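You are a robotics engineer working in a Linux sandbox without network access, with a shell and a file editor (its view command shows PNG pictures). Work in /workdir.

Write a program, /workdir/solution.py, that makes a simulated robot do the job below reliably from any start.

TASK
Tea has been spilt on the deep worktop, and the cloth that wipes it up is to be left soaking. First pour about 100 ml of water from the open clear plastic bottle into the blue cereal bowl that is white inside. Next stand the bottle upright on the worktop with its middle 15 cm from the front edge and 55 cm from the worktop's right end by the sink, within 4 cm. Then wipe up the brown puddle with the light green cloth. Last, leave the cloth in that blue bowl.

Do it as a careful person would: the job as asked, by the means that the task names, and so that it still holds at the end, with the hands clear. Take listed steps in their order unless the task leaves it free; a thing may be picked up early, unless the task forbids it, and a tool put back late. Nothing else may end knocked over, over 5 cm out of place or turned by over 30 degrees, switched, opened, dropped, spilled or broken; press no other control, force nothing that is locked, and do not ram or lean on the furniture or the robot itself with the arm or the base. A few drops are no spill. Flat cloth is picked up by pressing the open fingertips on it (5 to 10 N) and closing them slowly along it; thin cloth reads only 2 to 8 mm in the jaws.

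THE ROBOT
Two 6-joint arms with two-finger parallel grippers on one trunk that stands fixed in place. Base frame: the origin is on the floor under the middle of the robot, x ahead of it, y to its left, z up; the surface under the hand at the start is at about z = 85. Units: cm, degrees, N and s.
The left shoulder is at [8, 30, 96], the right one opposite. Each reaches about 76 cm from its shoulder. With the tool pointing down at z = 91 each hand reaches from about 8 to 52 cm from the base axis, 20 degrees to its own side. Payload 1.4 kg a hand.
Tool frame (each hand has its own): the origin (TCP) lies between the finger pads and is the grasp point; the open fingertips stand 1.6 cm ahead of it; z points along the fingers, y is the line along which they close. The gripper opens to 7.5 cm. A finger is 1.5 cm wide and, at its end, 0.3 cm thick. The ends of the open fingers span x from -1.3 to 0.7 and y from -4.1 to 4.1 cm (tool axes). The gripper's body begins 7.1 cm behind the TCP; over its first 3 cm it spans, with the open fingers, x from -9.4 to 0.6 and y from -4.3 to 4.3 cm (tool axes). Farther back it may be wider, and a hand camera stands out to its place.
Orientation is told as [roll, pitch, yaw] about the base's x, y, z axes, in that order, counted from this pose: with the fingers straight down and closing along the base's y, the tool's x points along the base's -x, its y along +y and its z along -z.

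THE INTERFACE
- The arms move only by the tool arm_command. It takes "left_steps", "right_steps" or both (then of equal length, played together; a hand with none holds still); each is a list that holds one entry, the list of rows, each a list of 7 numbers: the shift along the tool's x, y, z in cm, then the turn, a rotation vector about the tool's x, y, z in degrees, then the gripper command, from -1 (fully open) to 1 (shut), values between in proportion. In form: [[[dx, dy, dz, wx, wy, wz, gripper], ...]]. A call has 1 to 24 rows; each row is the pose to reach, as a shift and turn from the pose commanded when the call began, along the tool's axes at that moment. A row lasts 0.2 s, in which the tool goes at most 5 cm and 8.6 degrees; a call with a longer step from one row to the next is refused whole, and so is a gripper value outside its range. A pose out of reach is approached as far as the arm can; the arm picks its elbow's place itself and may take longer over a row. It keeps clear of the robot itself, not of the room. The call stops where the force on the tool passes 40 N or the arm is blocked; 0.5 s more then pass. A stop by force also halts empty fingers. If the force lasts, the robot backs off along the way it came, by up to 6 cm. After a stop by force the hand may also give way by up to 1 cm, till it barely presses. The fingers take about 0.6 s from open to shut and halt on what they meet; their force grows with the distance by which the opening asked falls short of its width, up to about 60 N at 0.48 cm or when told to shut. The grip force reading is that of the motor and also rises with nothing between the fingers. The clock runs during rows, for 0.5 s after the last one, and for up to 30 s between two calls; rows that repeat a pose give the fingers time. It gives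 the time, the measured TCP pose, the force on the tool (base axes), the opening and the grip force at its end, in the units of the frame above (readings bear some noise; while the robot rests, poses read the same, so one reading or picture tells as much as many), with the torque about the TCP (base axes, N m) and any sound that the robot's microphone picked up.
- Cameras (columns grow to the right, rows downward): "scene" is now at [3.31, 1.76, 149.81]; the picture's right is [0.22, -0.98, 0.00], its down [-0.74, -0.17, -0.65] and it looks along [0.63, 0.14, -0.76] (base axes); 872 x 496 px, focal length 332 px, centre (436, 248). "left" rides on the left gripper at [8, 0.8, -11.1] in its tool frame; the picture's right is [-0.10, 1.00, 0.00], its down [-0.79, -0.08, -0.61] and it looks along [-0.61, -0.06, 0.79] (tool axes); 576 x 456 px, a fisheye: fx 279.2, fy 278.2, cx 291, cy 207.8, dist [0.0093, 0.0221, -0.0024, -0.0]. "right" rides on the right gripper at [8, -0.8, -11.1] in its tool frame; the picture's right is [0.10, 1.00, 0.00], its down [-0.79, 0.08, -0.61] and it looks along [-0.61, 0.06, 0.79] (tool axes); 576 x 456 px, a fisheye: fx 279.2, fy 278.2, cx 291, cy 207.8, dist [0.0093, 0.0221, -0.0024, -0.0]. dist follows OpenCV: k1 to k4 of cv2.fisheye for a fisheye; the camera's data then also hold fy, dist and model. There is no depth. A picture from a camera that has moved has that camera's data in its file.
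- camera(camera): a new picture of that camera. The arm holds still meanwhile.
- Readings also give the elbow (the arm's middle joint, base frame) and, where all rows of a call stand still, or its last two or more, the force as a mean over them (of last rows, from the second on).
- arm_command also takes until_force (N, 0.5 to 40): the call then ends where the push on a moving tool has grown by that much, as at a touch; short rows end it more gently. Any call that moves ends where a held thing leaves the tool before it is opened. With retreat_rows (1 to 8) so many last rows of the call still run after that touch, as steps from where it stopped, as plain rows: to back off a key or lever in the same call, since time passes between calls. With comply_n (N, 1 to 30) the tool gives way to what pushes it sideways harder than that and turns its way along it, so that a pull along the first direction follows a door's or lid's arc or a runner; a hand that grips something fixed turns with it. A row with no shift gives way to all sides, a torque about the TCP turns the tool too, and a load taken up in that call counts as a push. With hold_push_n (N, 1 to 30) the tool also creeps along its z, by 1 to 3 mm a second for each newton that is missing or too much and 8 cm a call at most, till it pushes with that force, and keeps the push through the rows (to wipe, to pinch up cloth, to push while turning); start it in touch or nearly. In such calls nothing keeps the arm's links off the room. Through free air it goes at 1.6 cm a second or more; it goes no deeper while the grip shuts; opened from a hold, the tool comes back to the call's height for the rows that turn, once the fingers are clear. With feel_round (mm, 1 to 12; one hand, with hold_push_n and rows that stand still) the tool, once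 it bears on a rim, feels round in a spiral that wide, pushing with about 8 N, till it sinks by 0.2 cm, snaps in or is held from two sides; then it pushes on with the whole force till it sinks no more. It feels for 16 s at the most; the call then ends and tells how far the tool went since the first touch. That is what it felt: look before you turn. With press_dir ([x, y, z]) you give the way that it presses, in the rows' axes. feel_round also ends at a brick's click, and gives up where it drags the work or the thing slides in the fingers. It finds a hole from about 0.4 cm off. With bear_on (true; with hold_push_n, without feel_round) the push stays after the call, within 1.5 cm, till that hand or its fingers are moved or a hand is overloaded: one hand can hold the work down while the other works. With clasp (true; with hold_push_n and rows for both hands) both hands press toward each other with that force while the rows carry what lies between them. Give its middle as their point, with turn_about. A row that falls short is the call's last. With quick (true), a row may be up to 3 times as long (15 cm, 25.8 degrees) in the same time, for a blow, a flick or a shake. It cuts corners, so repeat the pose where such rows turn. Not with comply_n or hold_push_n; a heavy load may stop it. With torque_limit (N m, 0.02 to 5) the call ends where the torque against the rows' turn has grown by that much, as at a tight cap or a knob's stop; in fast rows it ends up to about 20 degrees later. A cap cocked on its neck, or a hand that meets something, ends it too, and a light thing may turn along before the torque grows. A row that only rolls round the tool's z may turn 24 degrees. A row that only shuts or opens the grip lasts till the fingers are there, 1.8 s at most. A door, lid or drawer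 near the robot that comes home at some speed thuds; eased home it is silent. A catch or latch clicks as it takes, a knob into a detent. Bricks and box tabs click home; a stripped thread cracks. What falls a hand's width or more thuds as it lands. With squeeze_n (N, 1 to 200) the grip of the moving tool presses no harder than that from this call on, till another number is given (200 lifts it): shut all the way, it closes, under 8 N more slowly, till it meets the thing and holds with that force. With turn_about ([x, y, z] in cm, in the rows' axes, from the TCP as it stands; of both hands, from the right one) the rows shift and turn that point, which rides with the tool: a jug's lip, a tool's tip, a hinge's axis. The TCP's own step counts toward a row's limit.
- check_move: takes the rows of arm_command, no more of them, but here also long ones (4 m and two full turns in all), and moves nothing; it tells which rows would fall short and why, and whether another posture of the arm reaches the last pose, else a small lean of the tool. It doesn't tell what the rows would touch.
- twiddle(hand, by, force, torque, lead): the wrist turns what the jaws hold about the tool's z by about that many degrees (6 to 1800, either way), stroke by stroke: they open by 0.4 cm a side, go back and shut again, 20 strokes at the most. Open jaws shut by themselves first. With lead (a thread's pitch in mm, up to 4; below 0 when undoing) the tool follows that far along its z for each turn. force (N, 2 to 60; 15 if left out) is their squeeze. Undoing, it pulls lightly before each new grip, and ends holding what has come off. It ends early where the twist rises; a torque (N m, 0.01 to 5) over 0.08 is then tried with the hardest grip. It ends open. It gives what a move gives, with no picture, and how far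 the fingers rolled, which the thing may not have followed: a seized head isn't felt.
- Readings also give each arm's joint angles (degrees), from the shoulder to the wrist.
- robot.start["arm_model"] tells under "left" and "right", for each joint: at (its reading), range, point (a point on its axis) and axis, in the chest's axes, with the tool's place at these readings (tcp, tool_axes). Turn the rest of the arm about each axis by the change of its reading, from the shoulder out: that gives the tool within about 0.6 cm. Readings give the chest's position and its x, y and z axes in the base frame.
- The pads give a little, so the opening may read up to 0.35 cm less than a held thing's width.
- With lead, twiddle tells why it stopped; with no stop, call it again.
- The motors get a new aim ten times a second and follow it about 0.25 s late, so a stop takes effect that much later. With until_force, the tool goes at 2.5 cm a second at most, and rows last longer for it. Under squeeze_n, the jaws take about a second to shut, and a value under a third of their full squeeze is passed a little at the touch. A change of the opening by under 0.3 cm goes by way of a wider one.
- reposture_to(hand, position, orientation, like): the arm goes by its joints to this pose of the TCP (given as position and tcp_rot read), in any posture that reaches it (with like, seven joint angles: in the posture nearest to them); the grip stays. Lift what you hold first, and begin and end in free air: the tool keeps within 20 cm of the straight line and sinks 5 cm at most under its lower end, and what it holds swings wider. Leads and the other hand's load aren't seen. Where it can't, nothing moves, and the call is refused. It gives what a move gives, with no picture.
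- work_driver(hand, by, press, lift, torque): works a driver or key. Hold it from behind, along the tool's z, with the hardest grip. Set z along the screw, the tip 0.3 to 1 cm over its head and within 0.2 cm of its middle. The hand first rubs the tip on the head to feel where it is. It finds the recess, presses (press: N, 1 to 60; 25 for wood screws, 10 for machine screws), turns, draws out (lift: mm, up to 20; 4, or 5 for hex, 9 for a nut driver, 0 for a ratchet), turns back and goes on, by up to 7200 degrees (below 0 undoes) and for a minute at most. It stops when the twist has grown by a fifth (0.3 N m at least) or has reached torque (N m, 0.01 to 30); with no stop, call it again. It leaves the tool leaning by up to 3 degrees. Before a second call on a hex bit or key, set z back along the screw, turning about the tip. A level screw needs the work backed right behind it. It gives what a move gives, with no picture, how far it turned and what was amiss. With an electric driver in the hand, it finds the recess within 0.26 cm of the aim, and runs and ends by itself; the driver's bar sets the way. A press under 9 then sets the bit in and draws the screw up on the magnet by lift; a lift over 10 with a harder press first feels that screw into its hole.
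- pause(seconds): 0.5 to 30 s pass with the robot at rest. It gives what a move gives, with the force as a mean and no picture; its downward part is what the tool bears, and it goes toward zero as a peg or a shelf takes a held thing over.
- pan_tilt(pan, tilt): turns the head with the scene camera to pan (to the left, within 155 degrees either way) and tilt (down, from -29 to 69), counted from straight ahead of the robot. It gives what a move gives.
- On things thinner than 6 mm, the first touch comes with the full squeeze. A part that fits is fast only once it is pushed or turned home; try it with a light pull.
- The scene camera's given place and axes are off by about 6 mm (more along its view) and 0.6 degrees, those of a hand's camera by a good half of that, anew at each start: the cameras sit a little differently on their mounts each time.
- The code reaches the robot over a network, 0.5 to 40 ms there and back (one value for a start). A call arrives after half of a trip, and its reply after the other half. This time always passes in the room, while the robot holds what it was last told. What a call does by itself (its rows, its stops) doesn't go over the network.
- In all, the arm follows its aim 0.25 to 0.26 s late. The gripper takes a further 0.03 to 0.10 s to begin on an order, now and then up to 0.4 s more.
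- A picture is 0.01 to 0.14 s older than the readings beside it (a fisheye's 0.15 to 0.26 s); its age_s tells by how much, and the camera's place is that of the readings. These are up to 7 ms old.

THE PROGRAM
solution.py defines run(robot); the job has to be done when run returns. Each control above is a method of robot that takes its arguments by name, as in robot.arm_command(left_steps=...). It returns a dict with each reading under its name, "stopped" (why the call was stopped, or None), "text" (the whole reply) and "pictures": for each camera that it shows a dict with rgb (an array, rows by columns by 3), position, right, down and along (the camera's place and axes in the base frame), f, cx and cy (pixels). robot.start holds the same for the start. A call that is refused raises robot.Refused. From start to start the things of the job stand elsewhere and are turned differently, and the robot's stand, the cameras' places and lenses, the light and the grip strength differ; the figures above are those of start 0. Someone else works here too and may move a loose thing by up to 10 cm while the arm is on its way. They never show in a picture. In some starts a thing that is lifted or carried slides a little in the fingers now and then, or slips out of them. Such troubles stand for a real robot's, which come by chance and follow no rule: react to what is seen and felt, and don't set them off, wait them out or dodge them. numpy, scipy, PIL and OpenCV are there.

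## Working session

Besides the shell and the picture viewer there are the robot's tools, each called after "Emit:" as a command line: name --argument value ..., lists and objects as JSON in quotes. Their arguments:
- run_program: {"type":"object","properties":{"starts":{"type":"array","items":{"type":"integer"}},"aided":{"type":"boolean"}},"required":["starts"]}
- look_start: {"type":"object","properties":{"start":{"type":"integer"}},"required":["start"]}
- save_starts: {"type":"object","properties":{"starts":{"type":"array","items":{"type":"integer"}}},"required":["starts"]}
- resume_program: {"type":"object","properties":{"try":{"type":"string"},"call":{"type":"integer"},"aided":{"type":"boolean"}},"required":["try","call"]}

Start 0 reads:
time_s: 0.0
left_position: [39.68, 29.95, 88.56]
left_tcp_rot: [0.4, 0.0, -0.5]
left_contact_force: [-0.6, -0.5, -0.4]
left_ft_torque: [0.02, -0.02, 0.0]
left_gripper_width: 7.49
left_grip_force: 0.0
left_joint angles: [0.3, 26.7, 0.0, 93.2, 60.2, 90.4, -0.2]
left_elbow: [19.9, 29.89, 119.6]
right_position: [39.83, -30.09, 88.48]
right_tcp_rot: [0.2, -0.3, 0.0]
right_contact_force: [-0.4, -0.5, 0.4]
right_ft_torque: [0.01, -0.02, 0.01]
right_gripper_width: 7.49
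right_grip_force: 0.0
right_joint angles: [-0.2, 26.8, 0.0, 93.2, 59.7, 89.8, -0.2]
right_elbow: [19.88, -29.99, 119.59]
chest position: [0.01, -0.02, 96.0]
chest axes: [[1.0, 0.0, 0.0], [0.0, 1.0, 0.0], [0.0, 0.0, 1.0]]
head pan, tilt: [12.6, 49.7]
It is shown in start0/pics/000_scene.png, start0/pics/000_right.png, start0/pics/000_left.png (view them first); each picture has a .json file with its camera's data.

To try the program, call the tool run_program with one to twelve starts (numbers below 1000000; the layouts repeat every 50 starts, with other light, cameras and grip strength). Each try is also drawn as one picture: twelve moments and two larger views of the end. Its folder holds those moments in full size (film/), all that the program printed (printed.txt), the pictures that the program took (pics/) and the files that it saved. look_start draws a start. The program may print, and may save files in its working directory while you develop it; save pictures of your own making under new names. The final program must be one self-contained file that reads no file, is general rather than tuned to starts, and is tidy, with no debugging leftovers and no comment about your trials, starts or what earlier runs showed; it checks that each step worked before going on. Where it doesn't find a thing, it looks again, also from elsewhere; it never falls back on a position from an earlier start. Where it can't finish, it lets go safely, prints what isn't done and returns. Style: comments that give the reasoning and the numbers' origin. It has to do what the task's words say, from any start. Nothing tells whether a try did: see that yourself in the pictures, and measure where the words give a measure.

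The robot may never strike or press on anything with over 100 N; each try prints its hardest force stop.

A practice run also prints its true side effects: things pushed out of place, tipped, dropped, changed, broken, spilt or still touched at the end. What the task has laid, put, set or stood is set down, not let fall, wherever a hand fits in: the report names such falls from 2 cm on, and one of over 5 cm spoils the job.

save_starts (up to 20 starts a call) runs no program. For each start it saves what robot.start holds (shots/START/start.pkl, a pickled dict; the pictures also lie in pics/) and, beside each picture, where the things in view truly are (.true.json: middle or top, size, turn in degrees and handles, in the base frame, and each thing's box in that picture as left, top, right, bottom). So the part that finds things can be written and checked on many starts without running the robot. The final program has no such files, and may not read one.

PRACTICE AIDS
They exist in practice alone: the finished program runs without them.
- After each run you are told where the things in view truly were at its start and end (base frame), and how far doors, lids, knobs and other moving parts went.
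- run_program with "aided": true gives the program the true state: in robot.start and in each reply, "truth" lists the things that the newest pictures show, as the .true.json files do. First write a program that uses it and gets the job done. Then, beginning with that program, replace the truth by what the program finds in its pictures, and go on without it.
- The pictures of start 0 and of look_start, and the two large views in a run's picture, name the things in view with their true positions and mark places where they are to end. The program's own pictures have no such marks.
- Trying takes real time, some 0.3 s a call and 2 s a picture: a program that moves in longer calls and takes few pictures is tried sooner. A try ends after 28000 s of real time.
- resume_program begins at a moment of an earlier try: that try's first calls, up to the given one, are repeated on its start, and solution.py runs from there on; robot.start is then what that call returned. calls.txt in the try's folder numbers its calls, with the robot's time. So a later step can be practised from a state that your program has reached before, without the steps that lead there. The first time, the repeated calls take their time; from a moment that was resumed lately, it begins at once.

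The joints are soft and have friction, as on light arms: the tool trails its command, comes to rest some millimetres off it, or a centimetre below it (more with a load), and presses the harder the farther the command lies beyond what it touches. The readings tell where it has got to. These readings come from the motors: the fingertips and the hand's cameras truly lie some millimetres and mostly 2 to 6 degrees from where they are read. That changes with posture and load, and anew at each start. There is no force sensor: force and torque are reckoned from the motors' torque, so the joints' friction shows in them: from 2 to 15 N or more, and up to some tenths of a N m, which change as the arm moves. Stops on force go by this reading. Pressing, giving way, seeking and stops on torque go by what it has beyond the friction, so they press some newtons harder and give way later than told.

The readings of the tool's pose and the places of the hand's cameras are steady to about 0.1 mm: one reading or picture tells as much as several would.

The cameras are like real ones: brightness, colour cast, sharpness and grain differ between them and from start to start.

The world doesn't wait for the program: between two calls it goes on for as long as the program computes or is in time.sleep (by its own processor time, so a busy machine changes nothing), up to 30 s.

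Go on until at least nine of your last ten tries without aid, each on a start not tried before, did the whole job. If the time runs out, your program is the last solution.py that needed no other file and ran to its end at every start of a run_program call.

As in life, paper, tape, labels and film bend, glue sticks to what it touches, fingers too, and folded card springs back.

```bash
cd /workdir; ls -laR . | head -50; cat start0/pics/*.json; nproc; free -g; python3 -c "import cv2, numpy, scipy; print(cv2.__version__, numpy.__version__, scipy.__version__)"; python3 --version
```

```text
.:
total 16
drwxr-xr-x  4 agent agent 4096 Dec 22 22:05 .
drwxr-xr-x 22 root  root  4096 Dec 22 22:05 ..
drwxr-xr-x  2 agent agent 4096 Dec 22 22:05 pics
drwxr-xr-x  3 agent agent 4096 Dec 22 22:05 start0

./pics:
total 8
drwxr-xr-x 2 agent agent 4096 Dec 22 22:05 .
drwxr-xr-x 4 agent agent 4096 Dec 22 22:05 ..

./start0:
total 12
drwxr-xr-x 3 agent agent 4096 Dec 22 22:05 .
drwxr-xr-x 4 agent agent 4096 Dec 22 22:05 ..
drwxr-xr-x 2 agent agent 4096 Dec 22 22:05 pics

./start0/pics:
total 1268
drwxr-xr-x 2 agent agent   4096 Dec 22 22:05 .
drwxr-xr-x 3 agent agent   4096 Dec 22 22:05 ..
-rw-r--r-- 1 agent agent    268 Jan  1  1970 000_left.json
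-rw-r--r-- 1 agent agent 354900 Jan  1  1970 000_left.png
-rw-r--r-- 1 agent agent    269 Jan  1  1970 000_right.json
-rw-r--r-- 1 agent agent 378414 Jan  1  1970 000_right.png
-rw-r--r-- 1 agent agent    192 Jan  1  1970 000_scene.json
-rw-r--r-- 1 agent agent 539655 Jan  1  1970 000_scene.png
{"position": [31.54, 30.74, 99.65], "right": [0.1079, 0.9941, 0.007], "down": [0.7867, -0.0896, 0.6108], "along": [0.6078, -0.0604, -0.7918], "f": 279.2, "cx": 291.0, "cy": 207.8, "fy": 278.2, "dist": [0.0093, 0.0221, -0.0024, -0.0], "model": "fisheye", "age_s": 0.19}{"position": [31.76, -30.87, 99.58], "right": [-0.097, 0.9953, 0.0025], "down": [0.7839, 0.0748, 0.6164], "along": [0.6133, 0.0617, -0.7874], "f": 279.2, "cx": 291.0, "cy": 207.8, "fy": 278.2, "dist": [0.0093, 0.0221, -0.0024, -0.0], "model": "fisheye", "age_s": 0.181}{"position": [3.31, 1.76, 149.81], "right": [0.2177, -0.976, 0.0], "down": [-0.7441, -0.166, -0.6471], "along": [0.6316, 0.1409, -0.7624], "f": 331.6, "cx": 436.0, "cy": 248.0, "age_s": 0.022}2
               total        used        free      shared  buff/cache   available
Mem:               3           0           3           0           0           3
Swap:              0           0           0
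4.12.0 2.3.5 1.16.1
Python 3.13.15
```

View /workdir/start0/pics/000_scene.png

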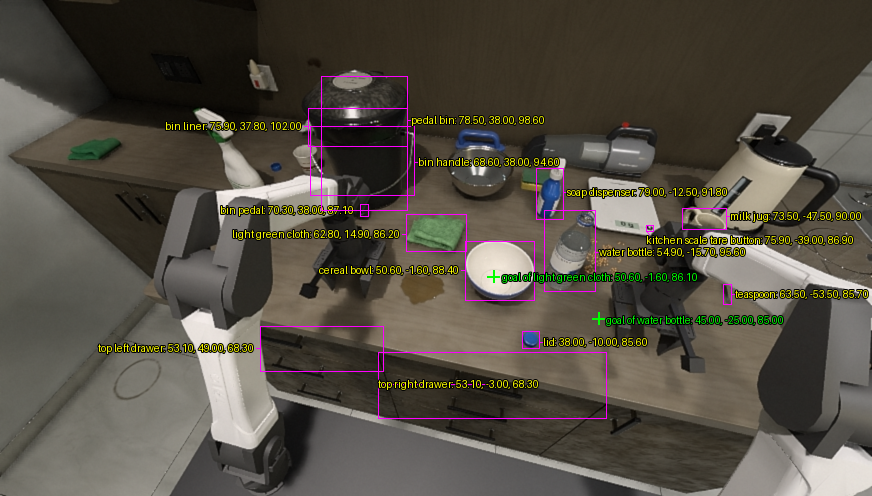

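View /workdir/start0/pics/000_right.png

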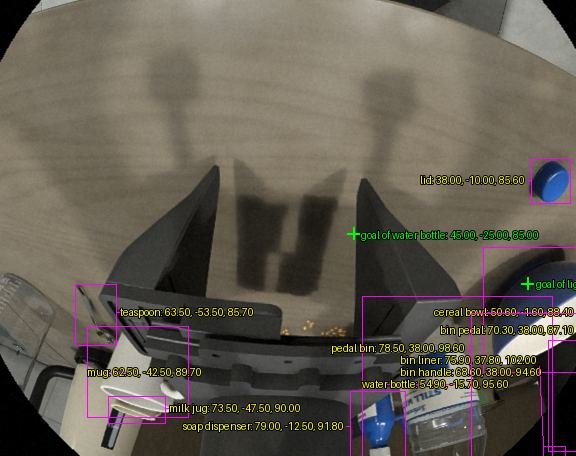

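View /workdir/start0/pics/000_left.png

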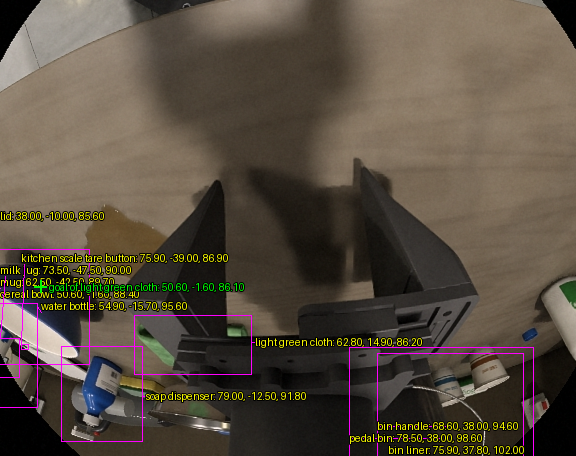

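Emit:
save_starts --starts '[0,1,2,3,4,5,6,7,8,9,10,11,12,13,14,15,16,17,18,19]'

```text
shots/0: start.pkl, pics/000_scene.true.json, pics/000_right.true.json, pics/000_left.true.json
shots/1: start.pkl, pics/000_scene.true.json, pics/000_right.true.json, pics/000_left.true.json
shots/2: start.pkl, pics/000_scene.true.json, pics/000_right.true.json, pics/000_left.true.json
shots/3: start.pkl, pics/000_scene.true.json, pics/000_right.true.json, pics/000_left.true.json
shots/4: start.pkl, pics/000_scene.true.json, pics/000_right.true.json, pics/000_left.true.json
shots/5: start.pkl, pics/000_scene.true.json, pics/000_right.true.json, pics/000_left.true.json
shots/6: start.pkl, pics/000_scene.true.json, pics/000_right.true.json, pics/000_left.true.json
shots/7: start.pkl, pics/000_scene.true.json, pics/000_right.true.json, pics/000_left.true.json
shots/8: start.pkl, pics/000_scene.true.json, pics/000_right.true.json, pics/000_left.true.json
shots/9: start.pkl, pics/000_scene.true.json, pics/000_right.true.json, pics/000_left.true.json
shots/10: start.pkl, pics/000_scene.true.json, pics/000_right.true.json, pics/000_left.true.json
shots/11: start.pkl, pics/000_scene.true.json, pics/000_right.true.json, pics/000_left.true.json
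shots/12: start.pkl, pics/000_scene.true.json, pics/000_right.true.json, pics/000_left.true.json
shots/13: start.pkl, pics/000_scene.true.json, pics/000_right.true.json, pics/000_left.true.json
shots/14: start.pkl, pics/000_scene.true.json, pics/000_right.true.json, pics/000_left.true.json
shots/15: start.pkl, pics/000_scene.true.json, pics/000_right.true.json, pics/000_left.true.json
shots/16: start.pkl, pics/000_scene.true.json, pics/000_right.true.json, pics/000_left.true.json
shots/17: start.pkl, pics/000_scene.true.json, pics/000_right.true.json, pics/000_left.true.json
shots/18: start.pkl, pics/000_scene.true.json, pics/000_right.true.json, pics/000_left.true.json
shots/19: start.pkl, pics/000_scene.true.json, pics/000_right.true.json, pics/000_left.true.json
```

```bash
cd /workdir; ls -R shots/0; python3 -m json.tool --compact shots/0/pics/000_scene.true.json; python3 - <<'E'
import pickle
s=pickle.load(open('shots/0/start.pkl','rb'))
for k,v in s.items():
    if k=='pictures':
        for c,p in v.items(): print(c,{a:(b if a!='rgb' else b.shape) for a,b in p.items()})
    else: print(k,repr(v))
E
```

```text
shots/0:
pics
start.pkl

shots/0/pics:
000_left.json
000_left.png
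000_left.true.json
000_right.json
000_right.png
000_right.true.json
000_scene.json
000_scene.png
000_scene.true.json
{"time_s":0.0,"things":[{"name":"water bottle","centre":[54.9,-15.7,95.6],"size":[6.4,6.4,21.3],"yaw":-13.0,"tilt":0,"foot_top_z":[85.0,106.3],"box":[544,210,595,291]},{"name":"cereal bowl","centre":[50.6,-1.6,88.4],"size":[15.0,14.8,6.8],"yaw":-103.0,"tilt":0,"foot_top_z":[85.0,91.8],"box":[465,241,534,300]},{"name":"deep worktop","top":[70.0,-1.0,85.0],"size":[156.0,78.0],"yaw":-90.0},{"name":"light green cloth","centre":[62.8,14.9,86.2],"corners":[[68.8,21.0,85.3],[58.6,22.3,86.2],[57.3,10.0,87.3],[66.8,8.4,86.3]],"top_z":88.2,"own_corners":[[66.5,22.6,85.4],[70.4,16.4,85.3],[66.4,19.2,86.7],[68.8,21.0,85.3]],"lies_open":0.31,"box":[406,214,466,251]},{"name":"lid","centre":[38.0,-10.0,85.6],"size":[3.2,3.2,1.3],"yaw":-90.0,"tilt":0,"foot_top_z":[85.0,86.3],"box":[522,331,539,348]},{"name":"mug","centre":[62.5,-42.5,89.7],"size":[11.6,7.8,9.5],"yaw":110.0,"tilt":0,"foot_top_z":[85.0,94.5],"handles":[[60.7,-37.5,90.5]]},{"name":"bin handle","centre":[68.6,38.0,94.6],"handles":[[66.4,38.0,91.6]],"moves":"turns","axis":[0.0,1.0,0.0],"pivot":[76.5,38.0,105.5],"now":-0.0,"shut_open":[0.0,147.0],"box":[310,126,414,195]},{"name":"top left drawer","centre":[53.1,49.0,68.3],"handles":[[30.1,49.0,74.0]],"moves":"slides","axis":[-1.0,0.0,0.0],"now":0.0,"shut_open":[0.0,42.0],"box":[260,326,383,371]},{"name":"bin pedal","centre":[70.3,38.0,87.1],"handles":[[64.5,38.0,88.3]],"moves":"turns","axis":[0.0,-1.0,0.0],"pivot":[76.5,38.0,86.5],"now":-0.0,"shut_open":[0.0,7.0],"box":[360,204,368,216]},{"name":"teaspoon","centre":[63.5,-53.5,85.7],"size":[14.0,2.9,1.4],"yaw":-5.0,"tilt":0,"foot_top_z":[85.0,86.4],"handles":[[61.6,-53.3,85.7]],"box":[723,284,731,304]},{"name":"top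 right drawer","centre":[53.1,-3.0,68.3],"handles":[[30.1,-3.0,74.0]],"moves":"slides","axis":[-1.0,0.0,0.0],"now":0.0,"shut_open":[0.0,42.0],"box":[378,352,606,418]},{"name":"milk jug","centre":[73.5,-47.5,90.0],"size":[11.5,7.5,10.0],"yaw":10.0,"tilt":0,"foot_top_z":[85.0,95.0],"handles":[[78.8,-46.6,91.4]],"box":[682,208,726,229]},{"name":"kitchen scale tare button","centre":[75.9,-39.0,86.9],"handles":[[75.9,-39.0,87.1]],"moves":"slides","axis":[0.0,0.0,-1.0],"now":-0.0,"shut_open":[0.0,0.2],"box":[646,225,653,231]},{"name":"bin liner","centre":[75.9,37.8,102.0],"corners":[[83.6,28.9,109.9],[85.1,46.1,108.1],[68.2,46.4,111.3],[68.3,29.6,111.2]],"top_z":112.6,"box":[308,108,407,146]},{"name":"pedal bin","centre":[78.5,38.0,98.6],"size":[23.5,26.4,27.3],"yaw":-90.0,"tilt":0,"foot_top_z":[85.0,112.3],"box":[321,76,407,210]},{"name":"soap dispenser","centre":[79.0,-12.5,91.8],"size":[7.8,5.0,13.7],"yaw":0.0,"tilt":0,"foot_top_z":[85.0,98.7],"box":[536,168,563,219]}]}
stopped None
text 'time_s: 0.0\nleft_position: [39.68, 29.95, 88.56]\nleft_tcp_rot: [0.4, 0.0, -0.5]\nleft_contact_force: [-0.6, -0.5, -0.4]\nleft_ft_torque: [0.02, -0.02, 0.0]\nleft_gripper_width: 7.49\nleft_grip_force: 0.0\nleft_joint angles: [0.3, 26.7, 0.0, 93.2, 60.2, 90.4, -0.2]\nleft_elbow: [19.9, 29.89, 119.6]\nright_position: [39.83, -30.09, 88.48]\nright_tcp_rot: [0.2, -0.3, 0.0]\nright_contact_force: [-0.4, -0.5, 0.4]\nright_ft_torque: [0.01, -0.02, 0.01]\nright_gripper_width: 7.49\nright_grip_force: 0.0\nright_joint angles: [-0.2, 26.8, 0.0, 93.2, 59.7, 89.8, -0.2]\nright_elbow: [19.88, -29.99, 119.59]\nchest position: [0.01, -0.02, 96.0]\nchest axes: [[1.0, 0.0, 0.0], [0.0, 1.0, 0.0], [0.0, 0.0, 1.0]]\nhead pan, tilt: [12.6, 49.7]'
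time_s 0.0
left_position [39.68, 29.95, 88.56]
left_tcp_rot [0.4, 0.0, -0.5]
left_contact_force [-0.6, -0.5, -0.4]
left_ft_torque [0.02, -0.02, 0.0]
left_gripper_width 7.49
left_grip_force 0.0
left_joint angles [0.3, 26.7, 0.0, 93.2, 60.2, 90.4, -0.2]
left_elbow [19.9, 29.89, 119.6]
right_position [39.83, -30.09, 88.48]
right_tcp_rot [0.2, -0.3, 0.0]
right_contact_force [-0.4, -0.5, 0.4]
right_ft_torque [0.01, -0.02, 0.01]
right_gripper_width 7.49
right_grip_force 0.0
right_joint angles [-0.2, 26.8, 0.0, 93.2, 59.7, 89.8, -0.2]
right_elbow [19.88, -29.99, 119.59]
chest position [0.01, -0.02, 96.0]
chest axes [[1.0, 0.0, 0.0], [0.0, 1.0, 0.0], [0.0, 0.0, 1.0]]
head pan, tilt [12.6, 49.7]
scene {'position': array([  3.31,   1.76, 149.81]), 'right': array([ 0.2177, -0.976 ,  0.    ]), 'down': array([-0.7441, -0.166 , -0.6471]), 'along': array([ 0.6316,  0.1409, -0.7624]), 'f': 331.6, 'cx': 436.0, 'cy': 248.0, 'age_s': 0.022, 'rgb': (496, 872, 3)}
right {'position': array([ 31.76, -30.87,  99.58]), 'right': array([-0.097 ,  0.9953,  0.0025]), 'down': array([0.7839, 0.0748, 0.6164]), 'along': array([ 0.6133,  0.0617, -0.7874]), 'f': 279.2, 'cx': 291.0, 'cy': 207.8, 'fy': 278.2, 'dist': array([ 0.0093,  0.0221, -0.0024, -0.    ]), 'model': 'fisheye', 'age_s': 0.181, 'rgb': (456, 576, 3)}
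left {'position': array([31.54, 30.74, 99.65]), 'right': array([0.1079, 0.9941, 0.007 ]), 'down': array([ 0.7867, -0.0896,  0.6108]), 'along': array([ 0.6078, -0.0604, -0.7918]), 'f': 279.2, 'cx': 291.0, 'cy': 207.8, 'fy': 278.2, 'dist': array([ 0.0093,  0.0221, -0.0024, -0.    ]), 'model': 'fisheye', 'age_s': 0.19, 'rgb': (456, 576, 3)}
arm_model {'left': {'at': [0.3, 26.69, 0.0, 93.18, 60.17, 90.44, -0.25], 'range': [[-148.0, 173.0], [-88.0, 118.0], [0.0, 0.0], [2.0, 175.0], [-88.0, 88.0], [2.0, 178.0], [-118.0, 118.0]], 'point': [[6.0, 30.0, -4.09], [8.0, 29.99, 0.0], [8.0, 29.99, 0.0], [19.86, 29.92, 23.59], [44.09, 29.8, 16.58], [48.04, 29.78, 9.18], [44.08, 29.83, 5.65]], 'axis': [[0.0, 0.0, -1.0], [0.0052, 1.0, 0.0], [0.0, 0.0, 0.0], [0.0052, 1.0, 0.0], [0.0052, 1.0, 0.0], [1.0, -0.0052, -0.0007], [0.0007, -0.0077, 1.0]], 'slides': [False, False, False, False, False, False, False], 'tcp': [39.68, 29.97, -7.44], 'tool_axes': [[-1.0, 0.0095, 0.0008], [0.0095, 0.9999, 0.0077], [-0.0007, 0.0077, -1.0]]}, 'right': {'at': [-0.2, 26.76, 0.0, 93.23, 59.71, 89.77, -0.21], 'range': [[-148.0, 173.0], [-88.0, 118.0], [0.0, 0.0], [2.0, 175.0], [-88.0, 88.0], [2.0, 178.0], [-118.0, 118.0]], 'point': [[6.0, -30.0, -4.09], [8.0, -30.0, 0.0], [8.0, -30.0, 0.0], [19.89, -30.05, 23.57], [44.1, -30.13, 16.53], [48.09, -30.14, 9.15], [44.16, -30.12, 5.6]], 'axis': [[0.0, 0.0, 1.0], [0.0034, 1.0, 0.0], [0.0, 0.0, 0.0], [0.0034, 1.0, 0.0], [0.0034, 1.0, 0.0], [-1.0, 0.0034, -0.0053], [0.0053, 0.0039, -1.0]], 'slides': [False, False, False, False, False, False, False], 'tcp': [39.83, -30.07, -7.53], 'tool_axes': [[-1.0, -0.0003, -0.0053], [-0.0003, 1.0, 0.0039], [0.0053, 0.0039, -1.0]]}}
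```

```bash
cd /workdir; python3 - <<'E'
import json,pickle
import numpy as np
from PIL import Image
for i in range(20):
    t=json.load(open(f'shots/{i}/pics/000_scene.true.json'))['things']
    s=pickle.load(open(f'shots/{i}/start.pkl','rb'))
    d={x['name']:x for x in t}
    print(i,'bottle',d['water bottle']['centre'],d['water bottle']['size'],'bowl',d['cereal bowl']['centre'],d['cereal bowl']['size'],'cloth',d['light green cloth']['centre'],d['light green cloth']['top_z'],'top',d['deep worktop'],s['head pan, tilt'],s['left_position'],s['right_position'],s['scene']['f'])
    print('    ',[(x['name'],x.get('centre')) for x in t if x['name'] not in('water bottle','cereal bowl','light green cloth','deep worktop') and 'bin ' not in x['name'] and 'drawer' not in x['name']])
for k in range(5):
    im=Image.new('RGB',(872*2,496*2))
    for j in range(4):
        im.paste(Image.open(f'shots/{k*4+j}/pics/000_scene.png'),((j%2)*872,(j//2)*496))
    im.save(f'pics/m{k}.png')
E
```

```text
Traceback (most recent call last):
  File "<stdin>", line 8, in <module>
KeyError: 'scene'
```

View /workdir/pics/m0.png

```text
The path /workdir/pics/m0.png does not exist. Please provide a valid path.
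```

View /workdir/pics/m1.png

```text
The path /workdir/pics/m1.png does not exist. Please provide a valid path.
```

```bash
cd /workdir; mkdir -p dev; cat > dev/summ.py <<'E'
import json,pickle,sys
import numpy as np
from PIL import Image
for i in range(int(sys.argv[1]),int(sys.argv[2])):
    t=json.load(open(f'shots/{i}/pics/000_scene.true.json'))['things']
    s=pickle.load(open(f'shots/{i}/start.pkl','rb'))
    d={x['name']:x for x in t}
    print(i,'bot',d['water bottle']['centre'],d['water bottle']['size'],'bowl',d['cereal bowl']['centre'],d['cereal bowl']['size'][0],'cloth',d['light green cloth']['centre'],d['light green cloth']['top_z'],'top',d['deep worktop']['top'],d['deep worktop']['yaw'],s['head pan, tilt'],s['pictures']['scene']['f'],'lid',d.get('lid',{}).get('centre'))
E
python3 dev/summ.py 0 20; python3 - <<'E'
from PIL import Image
for k in range(5):
    im=Image.new('RGB',(872*2,496*2))
    for j in range(4):
        im.paste(Image.open(f'shots/{k*4+j}/pics/000_scene.png'),((j%2)*872,(j//2)*496))
    im.save(f'pics/m{k}.png')
E
```

```text
0 bot [54.9, -15.7, 95.6] [6.4, 6.4, 21.3] bowl [50.6, -1.6, 88.4] 15.0 cloth [62.8, 14.9, 86.2] 88.2 top [70.0, -1.0, 85.0] -90.0 [12.6, 49.7] 331.6 lid [38.0, -10.0, 85.6]
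1 bot [66.5, -33.4, 95.6] [6.4, 6.4, 21.3] bowl [59.2, -8.6, 88.4] 15.0 cloth [67.8, 9.9, 86.2] 88.2 top [75.0, -6.0, 85.0] -90.0 [-16.1, 40.0] 359.5 lid [43.0, -15.0, 85.6]
2 bot [58.2, -27.9, 95.6] [6.4, 6.4, 21.3] bowl [59.8, -3.9, 88.4] 15.0 cloth [67.8, 14.9, 86.2] 88.2 top [75.0, -1.0, 85.0] -90.0 [7.6, 54.5] 334.9 lid [43.0, -10.0, 85.6]
3 bot [65.2, -34.5, 95.6] [6.4, 6.4, 21.3] bowl [67.8, -9.4, 88.4] 15.0 cloth [72.8, 9.9, 86.2] 88.2 top [80.0, -6.0, 85.0] -90.0 [-1.1, 45.6] 303.6 lid [48.0, -15.0, 85.6]
4 bot [55.0, -28.0, 95.6] [6.4, 6.4, 21.3] bowl [52.2, -9.6, 88.4] 15.0 cloth [62.8, 9.9, 86.2] 88.2 top [70.0, -6.0, 85.0] -90.0 [7.6, 46.2] 300.6 lid [38.0, -15.0, 85.6]
5 bot [70.0, -16.5, 95.6] [6.4, 6.4, 21.3] bowl [58.9, -0.3, 88.4] 15.0 cloth [67.8, 19.9, 86.2] 88.2 top [75.0, 4.0, 85.0] -90.0 [3.7, 42.7] 331.4 lid [43.0, -5.0, 85.6]
6 bot [52.0, -24.7, 95.6] [6.4, 6.4, 21.3] bowl [50.9, -6.3, 88.4] 15.0 cloth [62.8, 14.9, 86.2] 88.2 top [70.0, -1.0, 85.0] -90.0 [-9.6, 49.4] 334.5 lid [38.0, -10.0, 85.6]
7 bot [58.9, -21.9, 95.6] [6.4, 6.4, 21.3] bowl [56.4, 1.3, 88.4] 15.0 cloth [62.8, 19.9, 86.2] 88.2 top [70.0, 4.0, 85.0] -90.0 [7.3, 48.2] 399.4 lid [38.0, -5.0, 85.6]
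8 bot [51.8, -25.2, 95.6] [6.4, 6.4, 21.3] bowl [53.4, -8.4, 88.4] 15.0 cloth [62.8, 9.9, 86.2] 88.2 top [70.0, -6.0, 85.0] -90.0 [-16.6, 41.7] 375.0 lid [38.0, -15.0, 85.6]
9 bot [70.3, -18.4, 95.6] [6.4, 6.4, 21.3] bowl [55.1, -11.2, 88.4] 15.0 cloth [67.8, 9.9, 86.2] 88.2 top [75.0, -6.0, 85.0] -90.0 [3.1, 51.4] 374.8 lid [43.0, -15.0, 85.6]
10 bot [65.2, -35.1, 95.6] [6.4, 6.4, 21.3] bowl [54.8, -8.9, 88.4] 15.0 cloth [62.8, 9.9, 86.2] 88.2 top [70.0, -6.0, 85.0] -90.0 [-11.7, 53.4] 346.7 lid [38.0, -15.0, 85.6]
11 bot [72.3, -19.9, 95.6] [6.4, 6.4, 21.3] bowl [59.0, -8.0, 88.4] 15.0 cloth [72.8, 9.9, 86.2] 88.2 top [80.0, -6.0, 85.0] -90.0 [-12.4, 36.3] 347.2 lid [48.0, -15.0, 85.6]
12 bot [65.9, -4.3, 95.6] [6.4, 6.4, 21.3] bowl [50.3, 3.9, 88.4] 15.0 cloth [62.8, 19.9, 86.2] 88.2 top [70.0, 4.0, 85.0] -90.0 [20.6, 42.4] 320.8 lid [38.0, -5.0, 85.6]
13 bot [56.6, -25.1, 95.6] [6.4, 6.4, 21.3] bowl [57.8, -4.1, 88.4] 15.0 cloth [67.8, 14.9, 86.2] 88.2 top [75.0, -1.0, 85.0] -90.0 [11.0, 48.9] 324.1 lid [43.0, -10.0, 85.6]
14 bot [64.7, -34.9, 95.6] [6.4, 6.4, 21.3] bowl [59.9, -14.3, 88.4] 15.0 cloth [67.8, 9.9, 86.2] 88.2 top [75.0, -6.0, 85.0] -90.0 [-8.5, 40.1] 300.9 lid [43.0, -15.0, 85.6]
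15 bot [62.5, -26.0, 95.6] [6.4, 6.4, 21.3] bowl [63.0, -4.3, 88.4] 15.0 cloth [62.8, 14.9, 86.2] 88.2 top [70.0, -1.0, 85.0] -90.0 [4.9, 42.7] 405.0 lid [38.0, -10.0, 85.6]
16 bot [62.1, -28.5, 95.6] [6.4, 6.4, 21.3] bowl [57.1, -2.6, 88.4] 15.0 cloth [62.8, 14.9, 86.2] 88.2 top [70.0, -1.0, 85.0] -90.0 [-22.4, 57.8] 300.1 lid [38.0, -10.0, 85.6]
17 bot [66.8, -27.3, 95.6] [6.4, 6.4, 21.3] bowl [58.1, -2.2, 88.4] 15.0 cloth [67.8, 14.9, 86.2] 88.2 top [75.0, -1.0, 85.0] -90.0 [1.2, 50.7] 338.8 lid [43.0, -10.0, 85.6]
18 bot [57.1, -21.5, 95.6] [6.4, 6.4, 21.3] bowl [54.4, -5.4, 88.4] 15.0 cloth [67.8, 9.9, 86.2] 88.2 top [75.0, -6.0, 85.0] -90.0 [-10.5, 54.3] 360.5 lid [43.0, -15.0, 85.6]
19 bot [54.5, -25.5, 95.6] [6.4, 6.4, 21.3] bowl [59.0, -2.6, 88.4] 15.0 cloth [62.8, 14.9, 86.2] 88.2 top [70.0, -1.0, 85.0] -90.0 [-4.3, 56.0] 300.0 lid [38.0, -10.0, 85.6]
```

View /workdir/pics/m0.png

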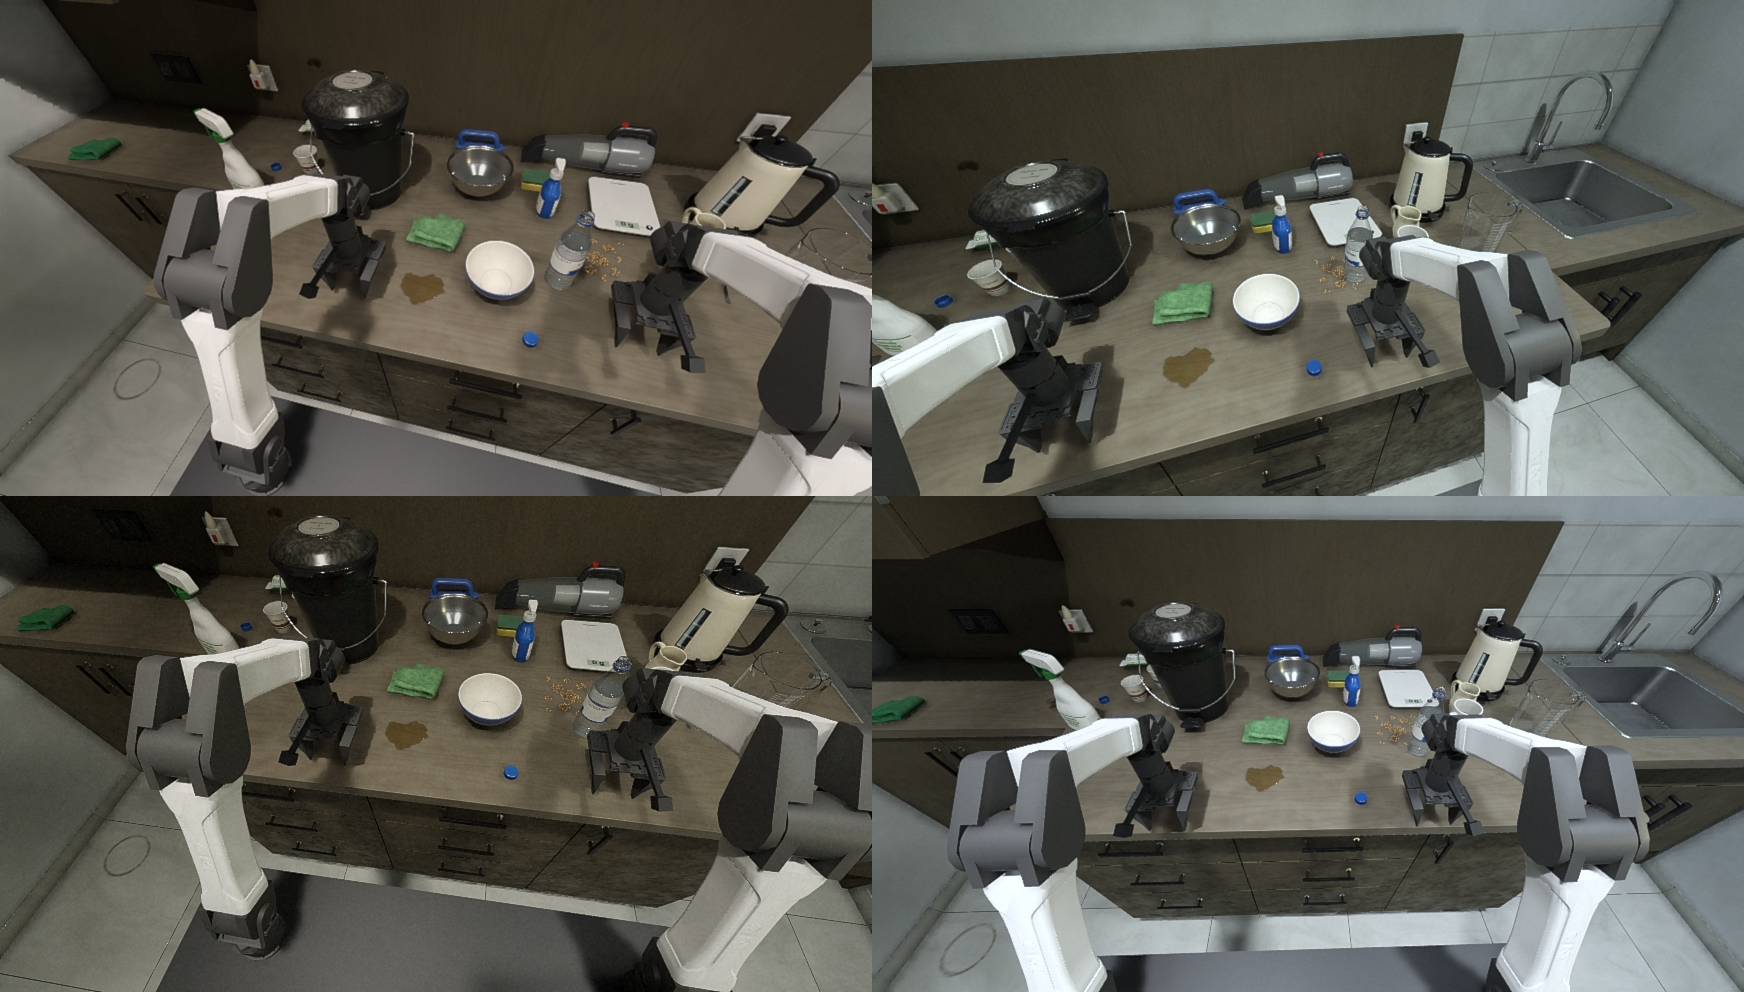

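View /workdir/pics/m1.png

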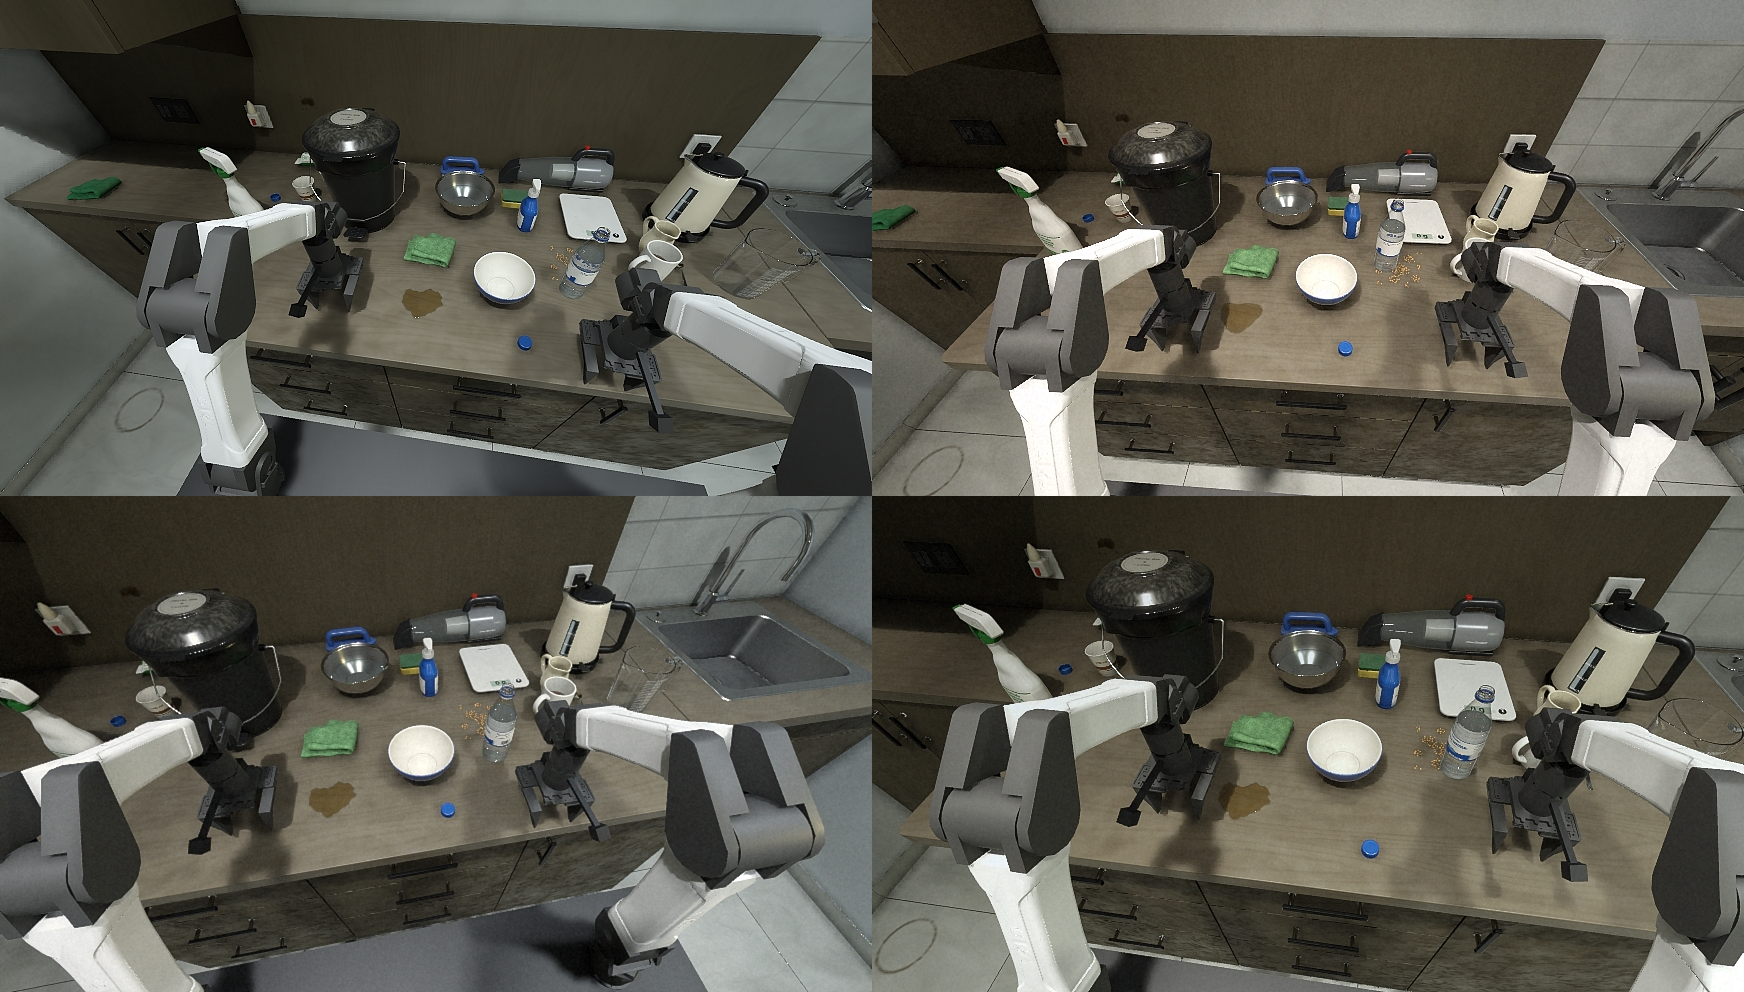

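Emit:
save_starts --starts '[20,21,22,23,24,25,26,27,28,29,30,31,32,33,34,35,36,37]'

```text
shots/20: start.pkl, pics/000_scene.true.json, pics/000_right.true.json, pics/000_left.true.json
shots/21: start.pkl, pics/000_scene.true.json, pics/000_right.true.json, pics/000_left.true.json
shots/22: start.pkl, pics/000_scene.true.json, pics/000_right.true.json, pics/000_left.true.json
shots/23: start.pkl, pics/000_scene.true.json, pics/000_right.true.json, pics/000_left.true.json
shots/24: start.pkl, pics/000_scene.true.json, pics/000_right.true.json, pics/000_left.true.json
shots/25: start.pkl, pics/000_scene.true.json, pics/000_right.true.json, pics/000_left.true.json
shots/26: start.pkl, pics/000_scene.true.json, pics/000_right.true.json, pics/000_left.true.json
shots/27: start.pkl, pics/000_scene.true.json, pics/000_right.true.json, pics/000_left.true.json
shots/28: start.pkl, pics/000_scene.true.json, pics/000_right.true.json, pics/000_left.true.json
shots/29: start.pkl, pics/000_scene.true.json, pics/000_right.true.json, pics/000_left.true.json
shots/30: start.pkl, pics/000_scene.true.json, pics/000_right.true.json, pics/000_left.true.json
shots/31: start.pkl, pics/000_scene.true.json, pics/000_right.true.json, pics/000_left.true.json
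shots/32: start.pkl, pics/000_scene.true.json, pics/000_right.true.json, pics/000_left.true.json
shots/33: start.pkl, pics/000_scene.true.json, pics/000_right.true.json, pics/000_left.true.json
shots/34: start.pkl, pics/000_scene.true.json, pics/000_right.true.json, pics/000_left.true.json
shots/35: start.pkl, pics/000_scene.true.json, pics/000_right.true.json, pics/000_left.true.json
shots/36: start.pkl, pics/000_scene.true.json, pics/000_right.true.json, pics/000_left.true.json
shots/37: start.pkl, pics/000_scene.true.json, pics/000_right.true.json, pics/000_left.true.json
```

```bash
cd /workdir; python3 dev/summ.py 20 38; python3 - <<'E'
from PIL import Image
import json
im=Image.new('RGB',(1600,1000))
for j,i in enumerate([0,2,4,7,8,15,19,18]):
    t={x['name']:x for x in json.load(open(f'shots/{i}/pics/000_scene.true.json'))['things']}
    b=t['water bottle']['box']; cx=(b[0]+b[2])//2; cy=(b[1]+b[3])//2
    im.paste(Image.open(f'shots/{i}/pics/000_scene.png').crop((cx-44,cy-55,cx+44,cy+55)).resize((400,500),Image.LANCZOS),((j%4)*400,(j//4)*500))
im.save('pics/bottles.png')
E
```

```text
20 bot [59.1, -18.0, 95.6] [6.4, 6.4, 21.3] bowl [55.7, -0.6, 88.4] 15.0 cloth [67.8, 19.9, 86.2] 88.2 top [75.0, 4.0, 85.0] -90.0 [-4.4, 39.4] 366.7 lid [43.0, -5.0, 85.6]
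21 bot [69.0, -12.6, 95.6] [6.4, 6.4, 21.3] bowl [54.4, -3.4, 88.4] 15.0 cloth [67.8, 19.9, 86.2] 88.2 top [75.0, 4.0, 85.0] -90.0 [-10.4, 39.6] 369.4 lid [43.0, -5.0, 85.6]
22 bot [69.6, -13.4, 95.6] [6.4, 6.4, 21.3] bowl [50.8, 0.8, 88.4] 15.0 cloth [67.8, 14.9, 86.2] 88.2 top [75.0, -1.0, 85.0] -90.0 [-5.2, 49.2] 301.8 lid [43.0, -10.0, 85.6]
23 bot [63.4, -21.8, 95.6] [6.4, 6.4, 21.3] bowl [59.1, -2.9, 88.4] 15.0 cloth [67.8, 14.9, 86.2] 88.2 top [75.0, -1.0, 85.0] -90.0 [-3.6, 44.6] 302.9 lid [43.0, -10.0, 85.6]
24 bot [61.5, -26.3, 95.6] [6.4, 6.4, 21.3] bowl [60.0, -11.8, 88.4] 15.0 cloth [67.8, 9.9, 86.2] 88.2 top [75.0, -6.0, 85.0] -90.0 [0.1, 57.4] 312.7 lid [43.0, -15.0, 85.6]
25 bot [70.0, -23.4, 95.6] [6.4, 6.4, 21.3] bowl [64.4, -5.8, 88.4] 15.0 cloth [67.8, 14.9, 86.2] 88.2 top [75.0, -1.0, 85.0] -90.0 [-10.7, 51.4] 305.8 lid [43.0, -10.0, 85.6]
26 bot [60.0, -23.4, 95.6] [6.4, 6.4, 21.3] bowl [56.2, -1.8, 88.4] 15.0 cloth [67.8, 19.9, 86.2] 88.2 top [75.0, 4.0, 85.0] -90.0 [-13.3, 40.5] 297.6 lid [43.0, -5.0, 85.6]
27 bot [57.7, -18.1, 95.6] [6.4, 6.4, 21.3] bowl [61.7, 1.3, 88.4] 15.0 cloth [67.8, 19.9, 86.2] 88.2 top [75.0, 4.0, 85.0] -90.0 [-13.6, 47.0] 412.2 lid [43.0, -5.0, 85.6]
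28 bot [63.5, -15.6, 95.6] [6.4, 6.4, 21.3] bowl [52.3, 3.2, 88.4] 15.0 cloth [62.8, 19.9, 86.2] 88.2 top [70.0, 4.0, 85.0] -90.0 [-6.1, 51.0] 314.1 lid [38.0, -5.0, 85.6]
29 bot [66.1, -20.0, 95.6] [6.4, 6.4, 21.3] bowl [67.6, 1.8, 88.4] 15.0 cloth [72.8, 19.9, 86.2] 88.2 top [80.0, 4.0, 85.0] -90.0 [-2.7, 55.5] 336.1 lid [48.0, -5.0, 85.6]
30 bot [63.8, -15.3, 95.6] [6.4, 6.4, 21.3] bowl [68.4, 4.4, 88.4] 15.0 cloth [72.8, 19.9, 86.2] 88.2 top [80.0, 4.0, 85.0] -90.0 [8.0, 46.0] 303.8 lid [48.0, -5.0, 85.6]
31 bot [68.4, -20.0, 95.6] [6.4, 6.4, 21.3] bowl [64.8, -2.8, 88.4] 15.0 cloth [72.8, 14.9, 86.2] 88.2 top [80.0, -1.0, 85.0] -90.0 [-9.3, 48.1] 411.1 lid [48.0, -10.0, 85.6]
32 bot [71.9, -34.6, 95.6] [6.4, 6.4, 21.3] bowl [56.7, -16.7, 88.4] 15.0 cloth [67.8, 9.9, 86.2] 88.2 top [75.0, -6.0, 85.0] -90.0 [3.0, 52.7] 313.5 lid [43.0, -15.0, 85.6]
33 bot [72.1, -29.9, 95.6] [6.4, 6.4, 21.3] bowl [60.5, -1.6, 88.4] 15.0 cloth [72.8, 14.9, 86.2] 88.2 top [80.0, -1.0, 85.0] -90.0 [-0.1, 37.9] 308.2 lid [48.0, -10.0, 85.6]
34 bot [63.3, -24.9, 95.6] [6.4, 6.4, 21.3] bowl [55.4, -4.4, 88.4] 15.0 cloth [62.8, 14.9, 86.2] 88.2 top [70.0, -1.0, 85.0] -90.0 [0.0, 50.7] 366.4 lid [38.0, -10.0, 85.6]
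35 bot [62.3, -19.8, 95.6] [6.4, 6.4, 21.3] bowl [59.7, -0.7, 88.4] 15.0 cloth [67.8, 14.9, 86.2] 88.2 top [75.0, -1.0, 85.0] -90.0 [10.3, 48.1] 382.2 lid [43.0, -10.0, 85.6]
36 bot [66.2, -25.5, 95.6] [6.4, 6.4, 21.3] bowl [62.4, -2.5, 88.4] 15.0 cloth [72.8, 14.9, 86.2] 88.2 top [80.0, -1.0, 85.0] -90.0 [-17.0, 39.8] 362.4 lid [48.0, -10.0, 85.6]
37 bot [76.8, -26.1, 95.6] [6.4, 6.4, 21.3] bowl [60.8, -5.7, 88.4] 15.0 cloth [72.8, 14.9, 86.2] 88.2 top [80.0, -1.0, 85.0] -90.0 [8.7, 41.6] 381.0 lid [48.0, -10.0, 85.6]
```

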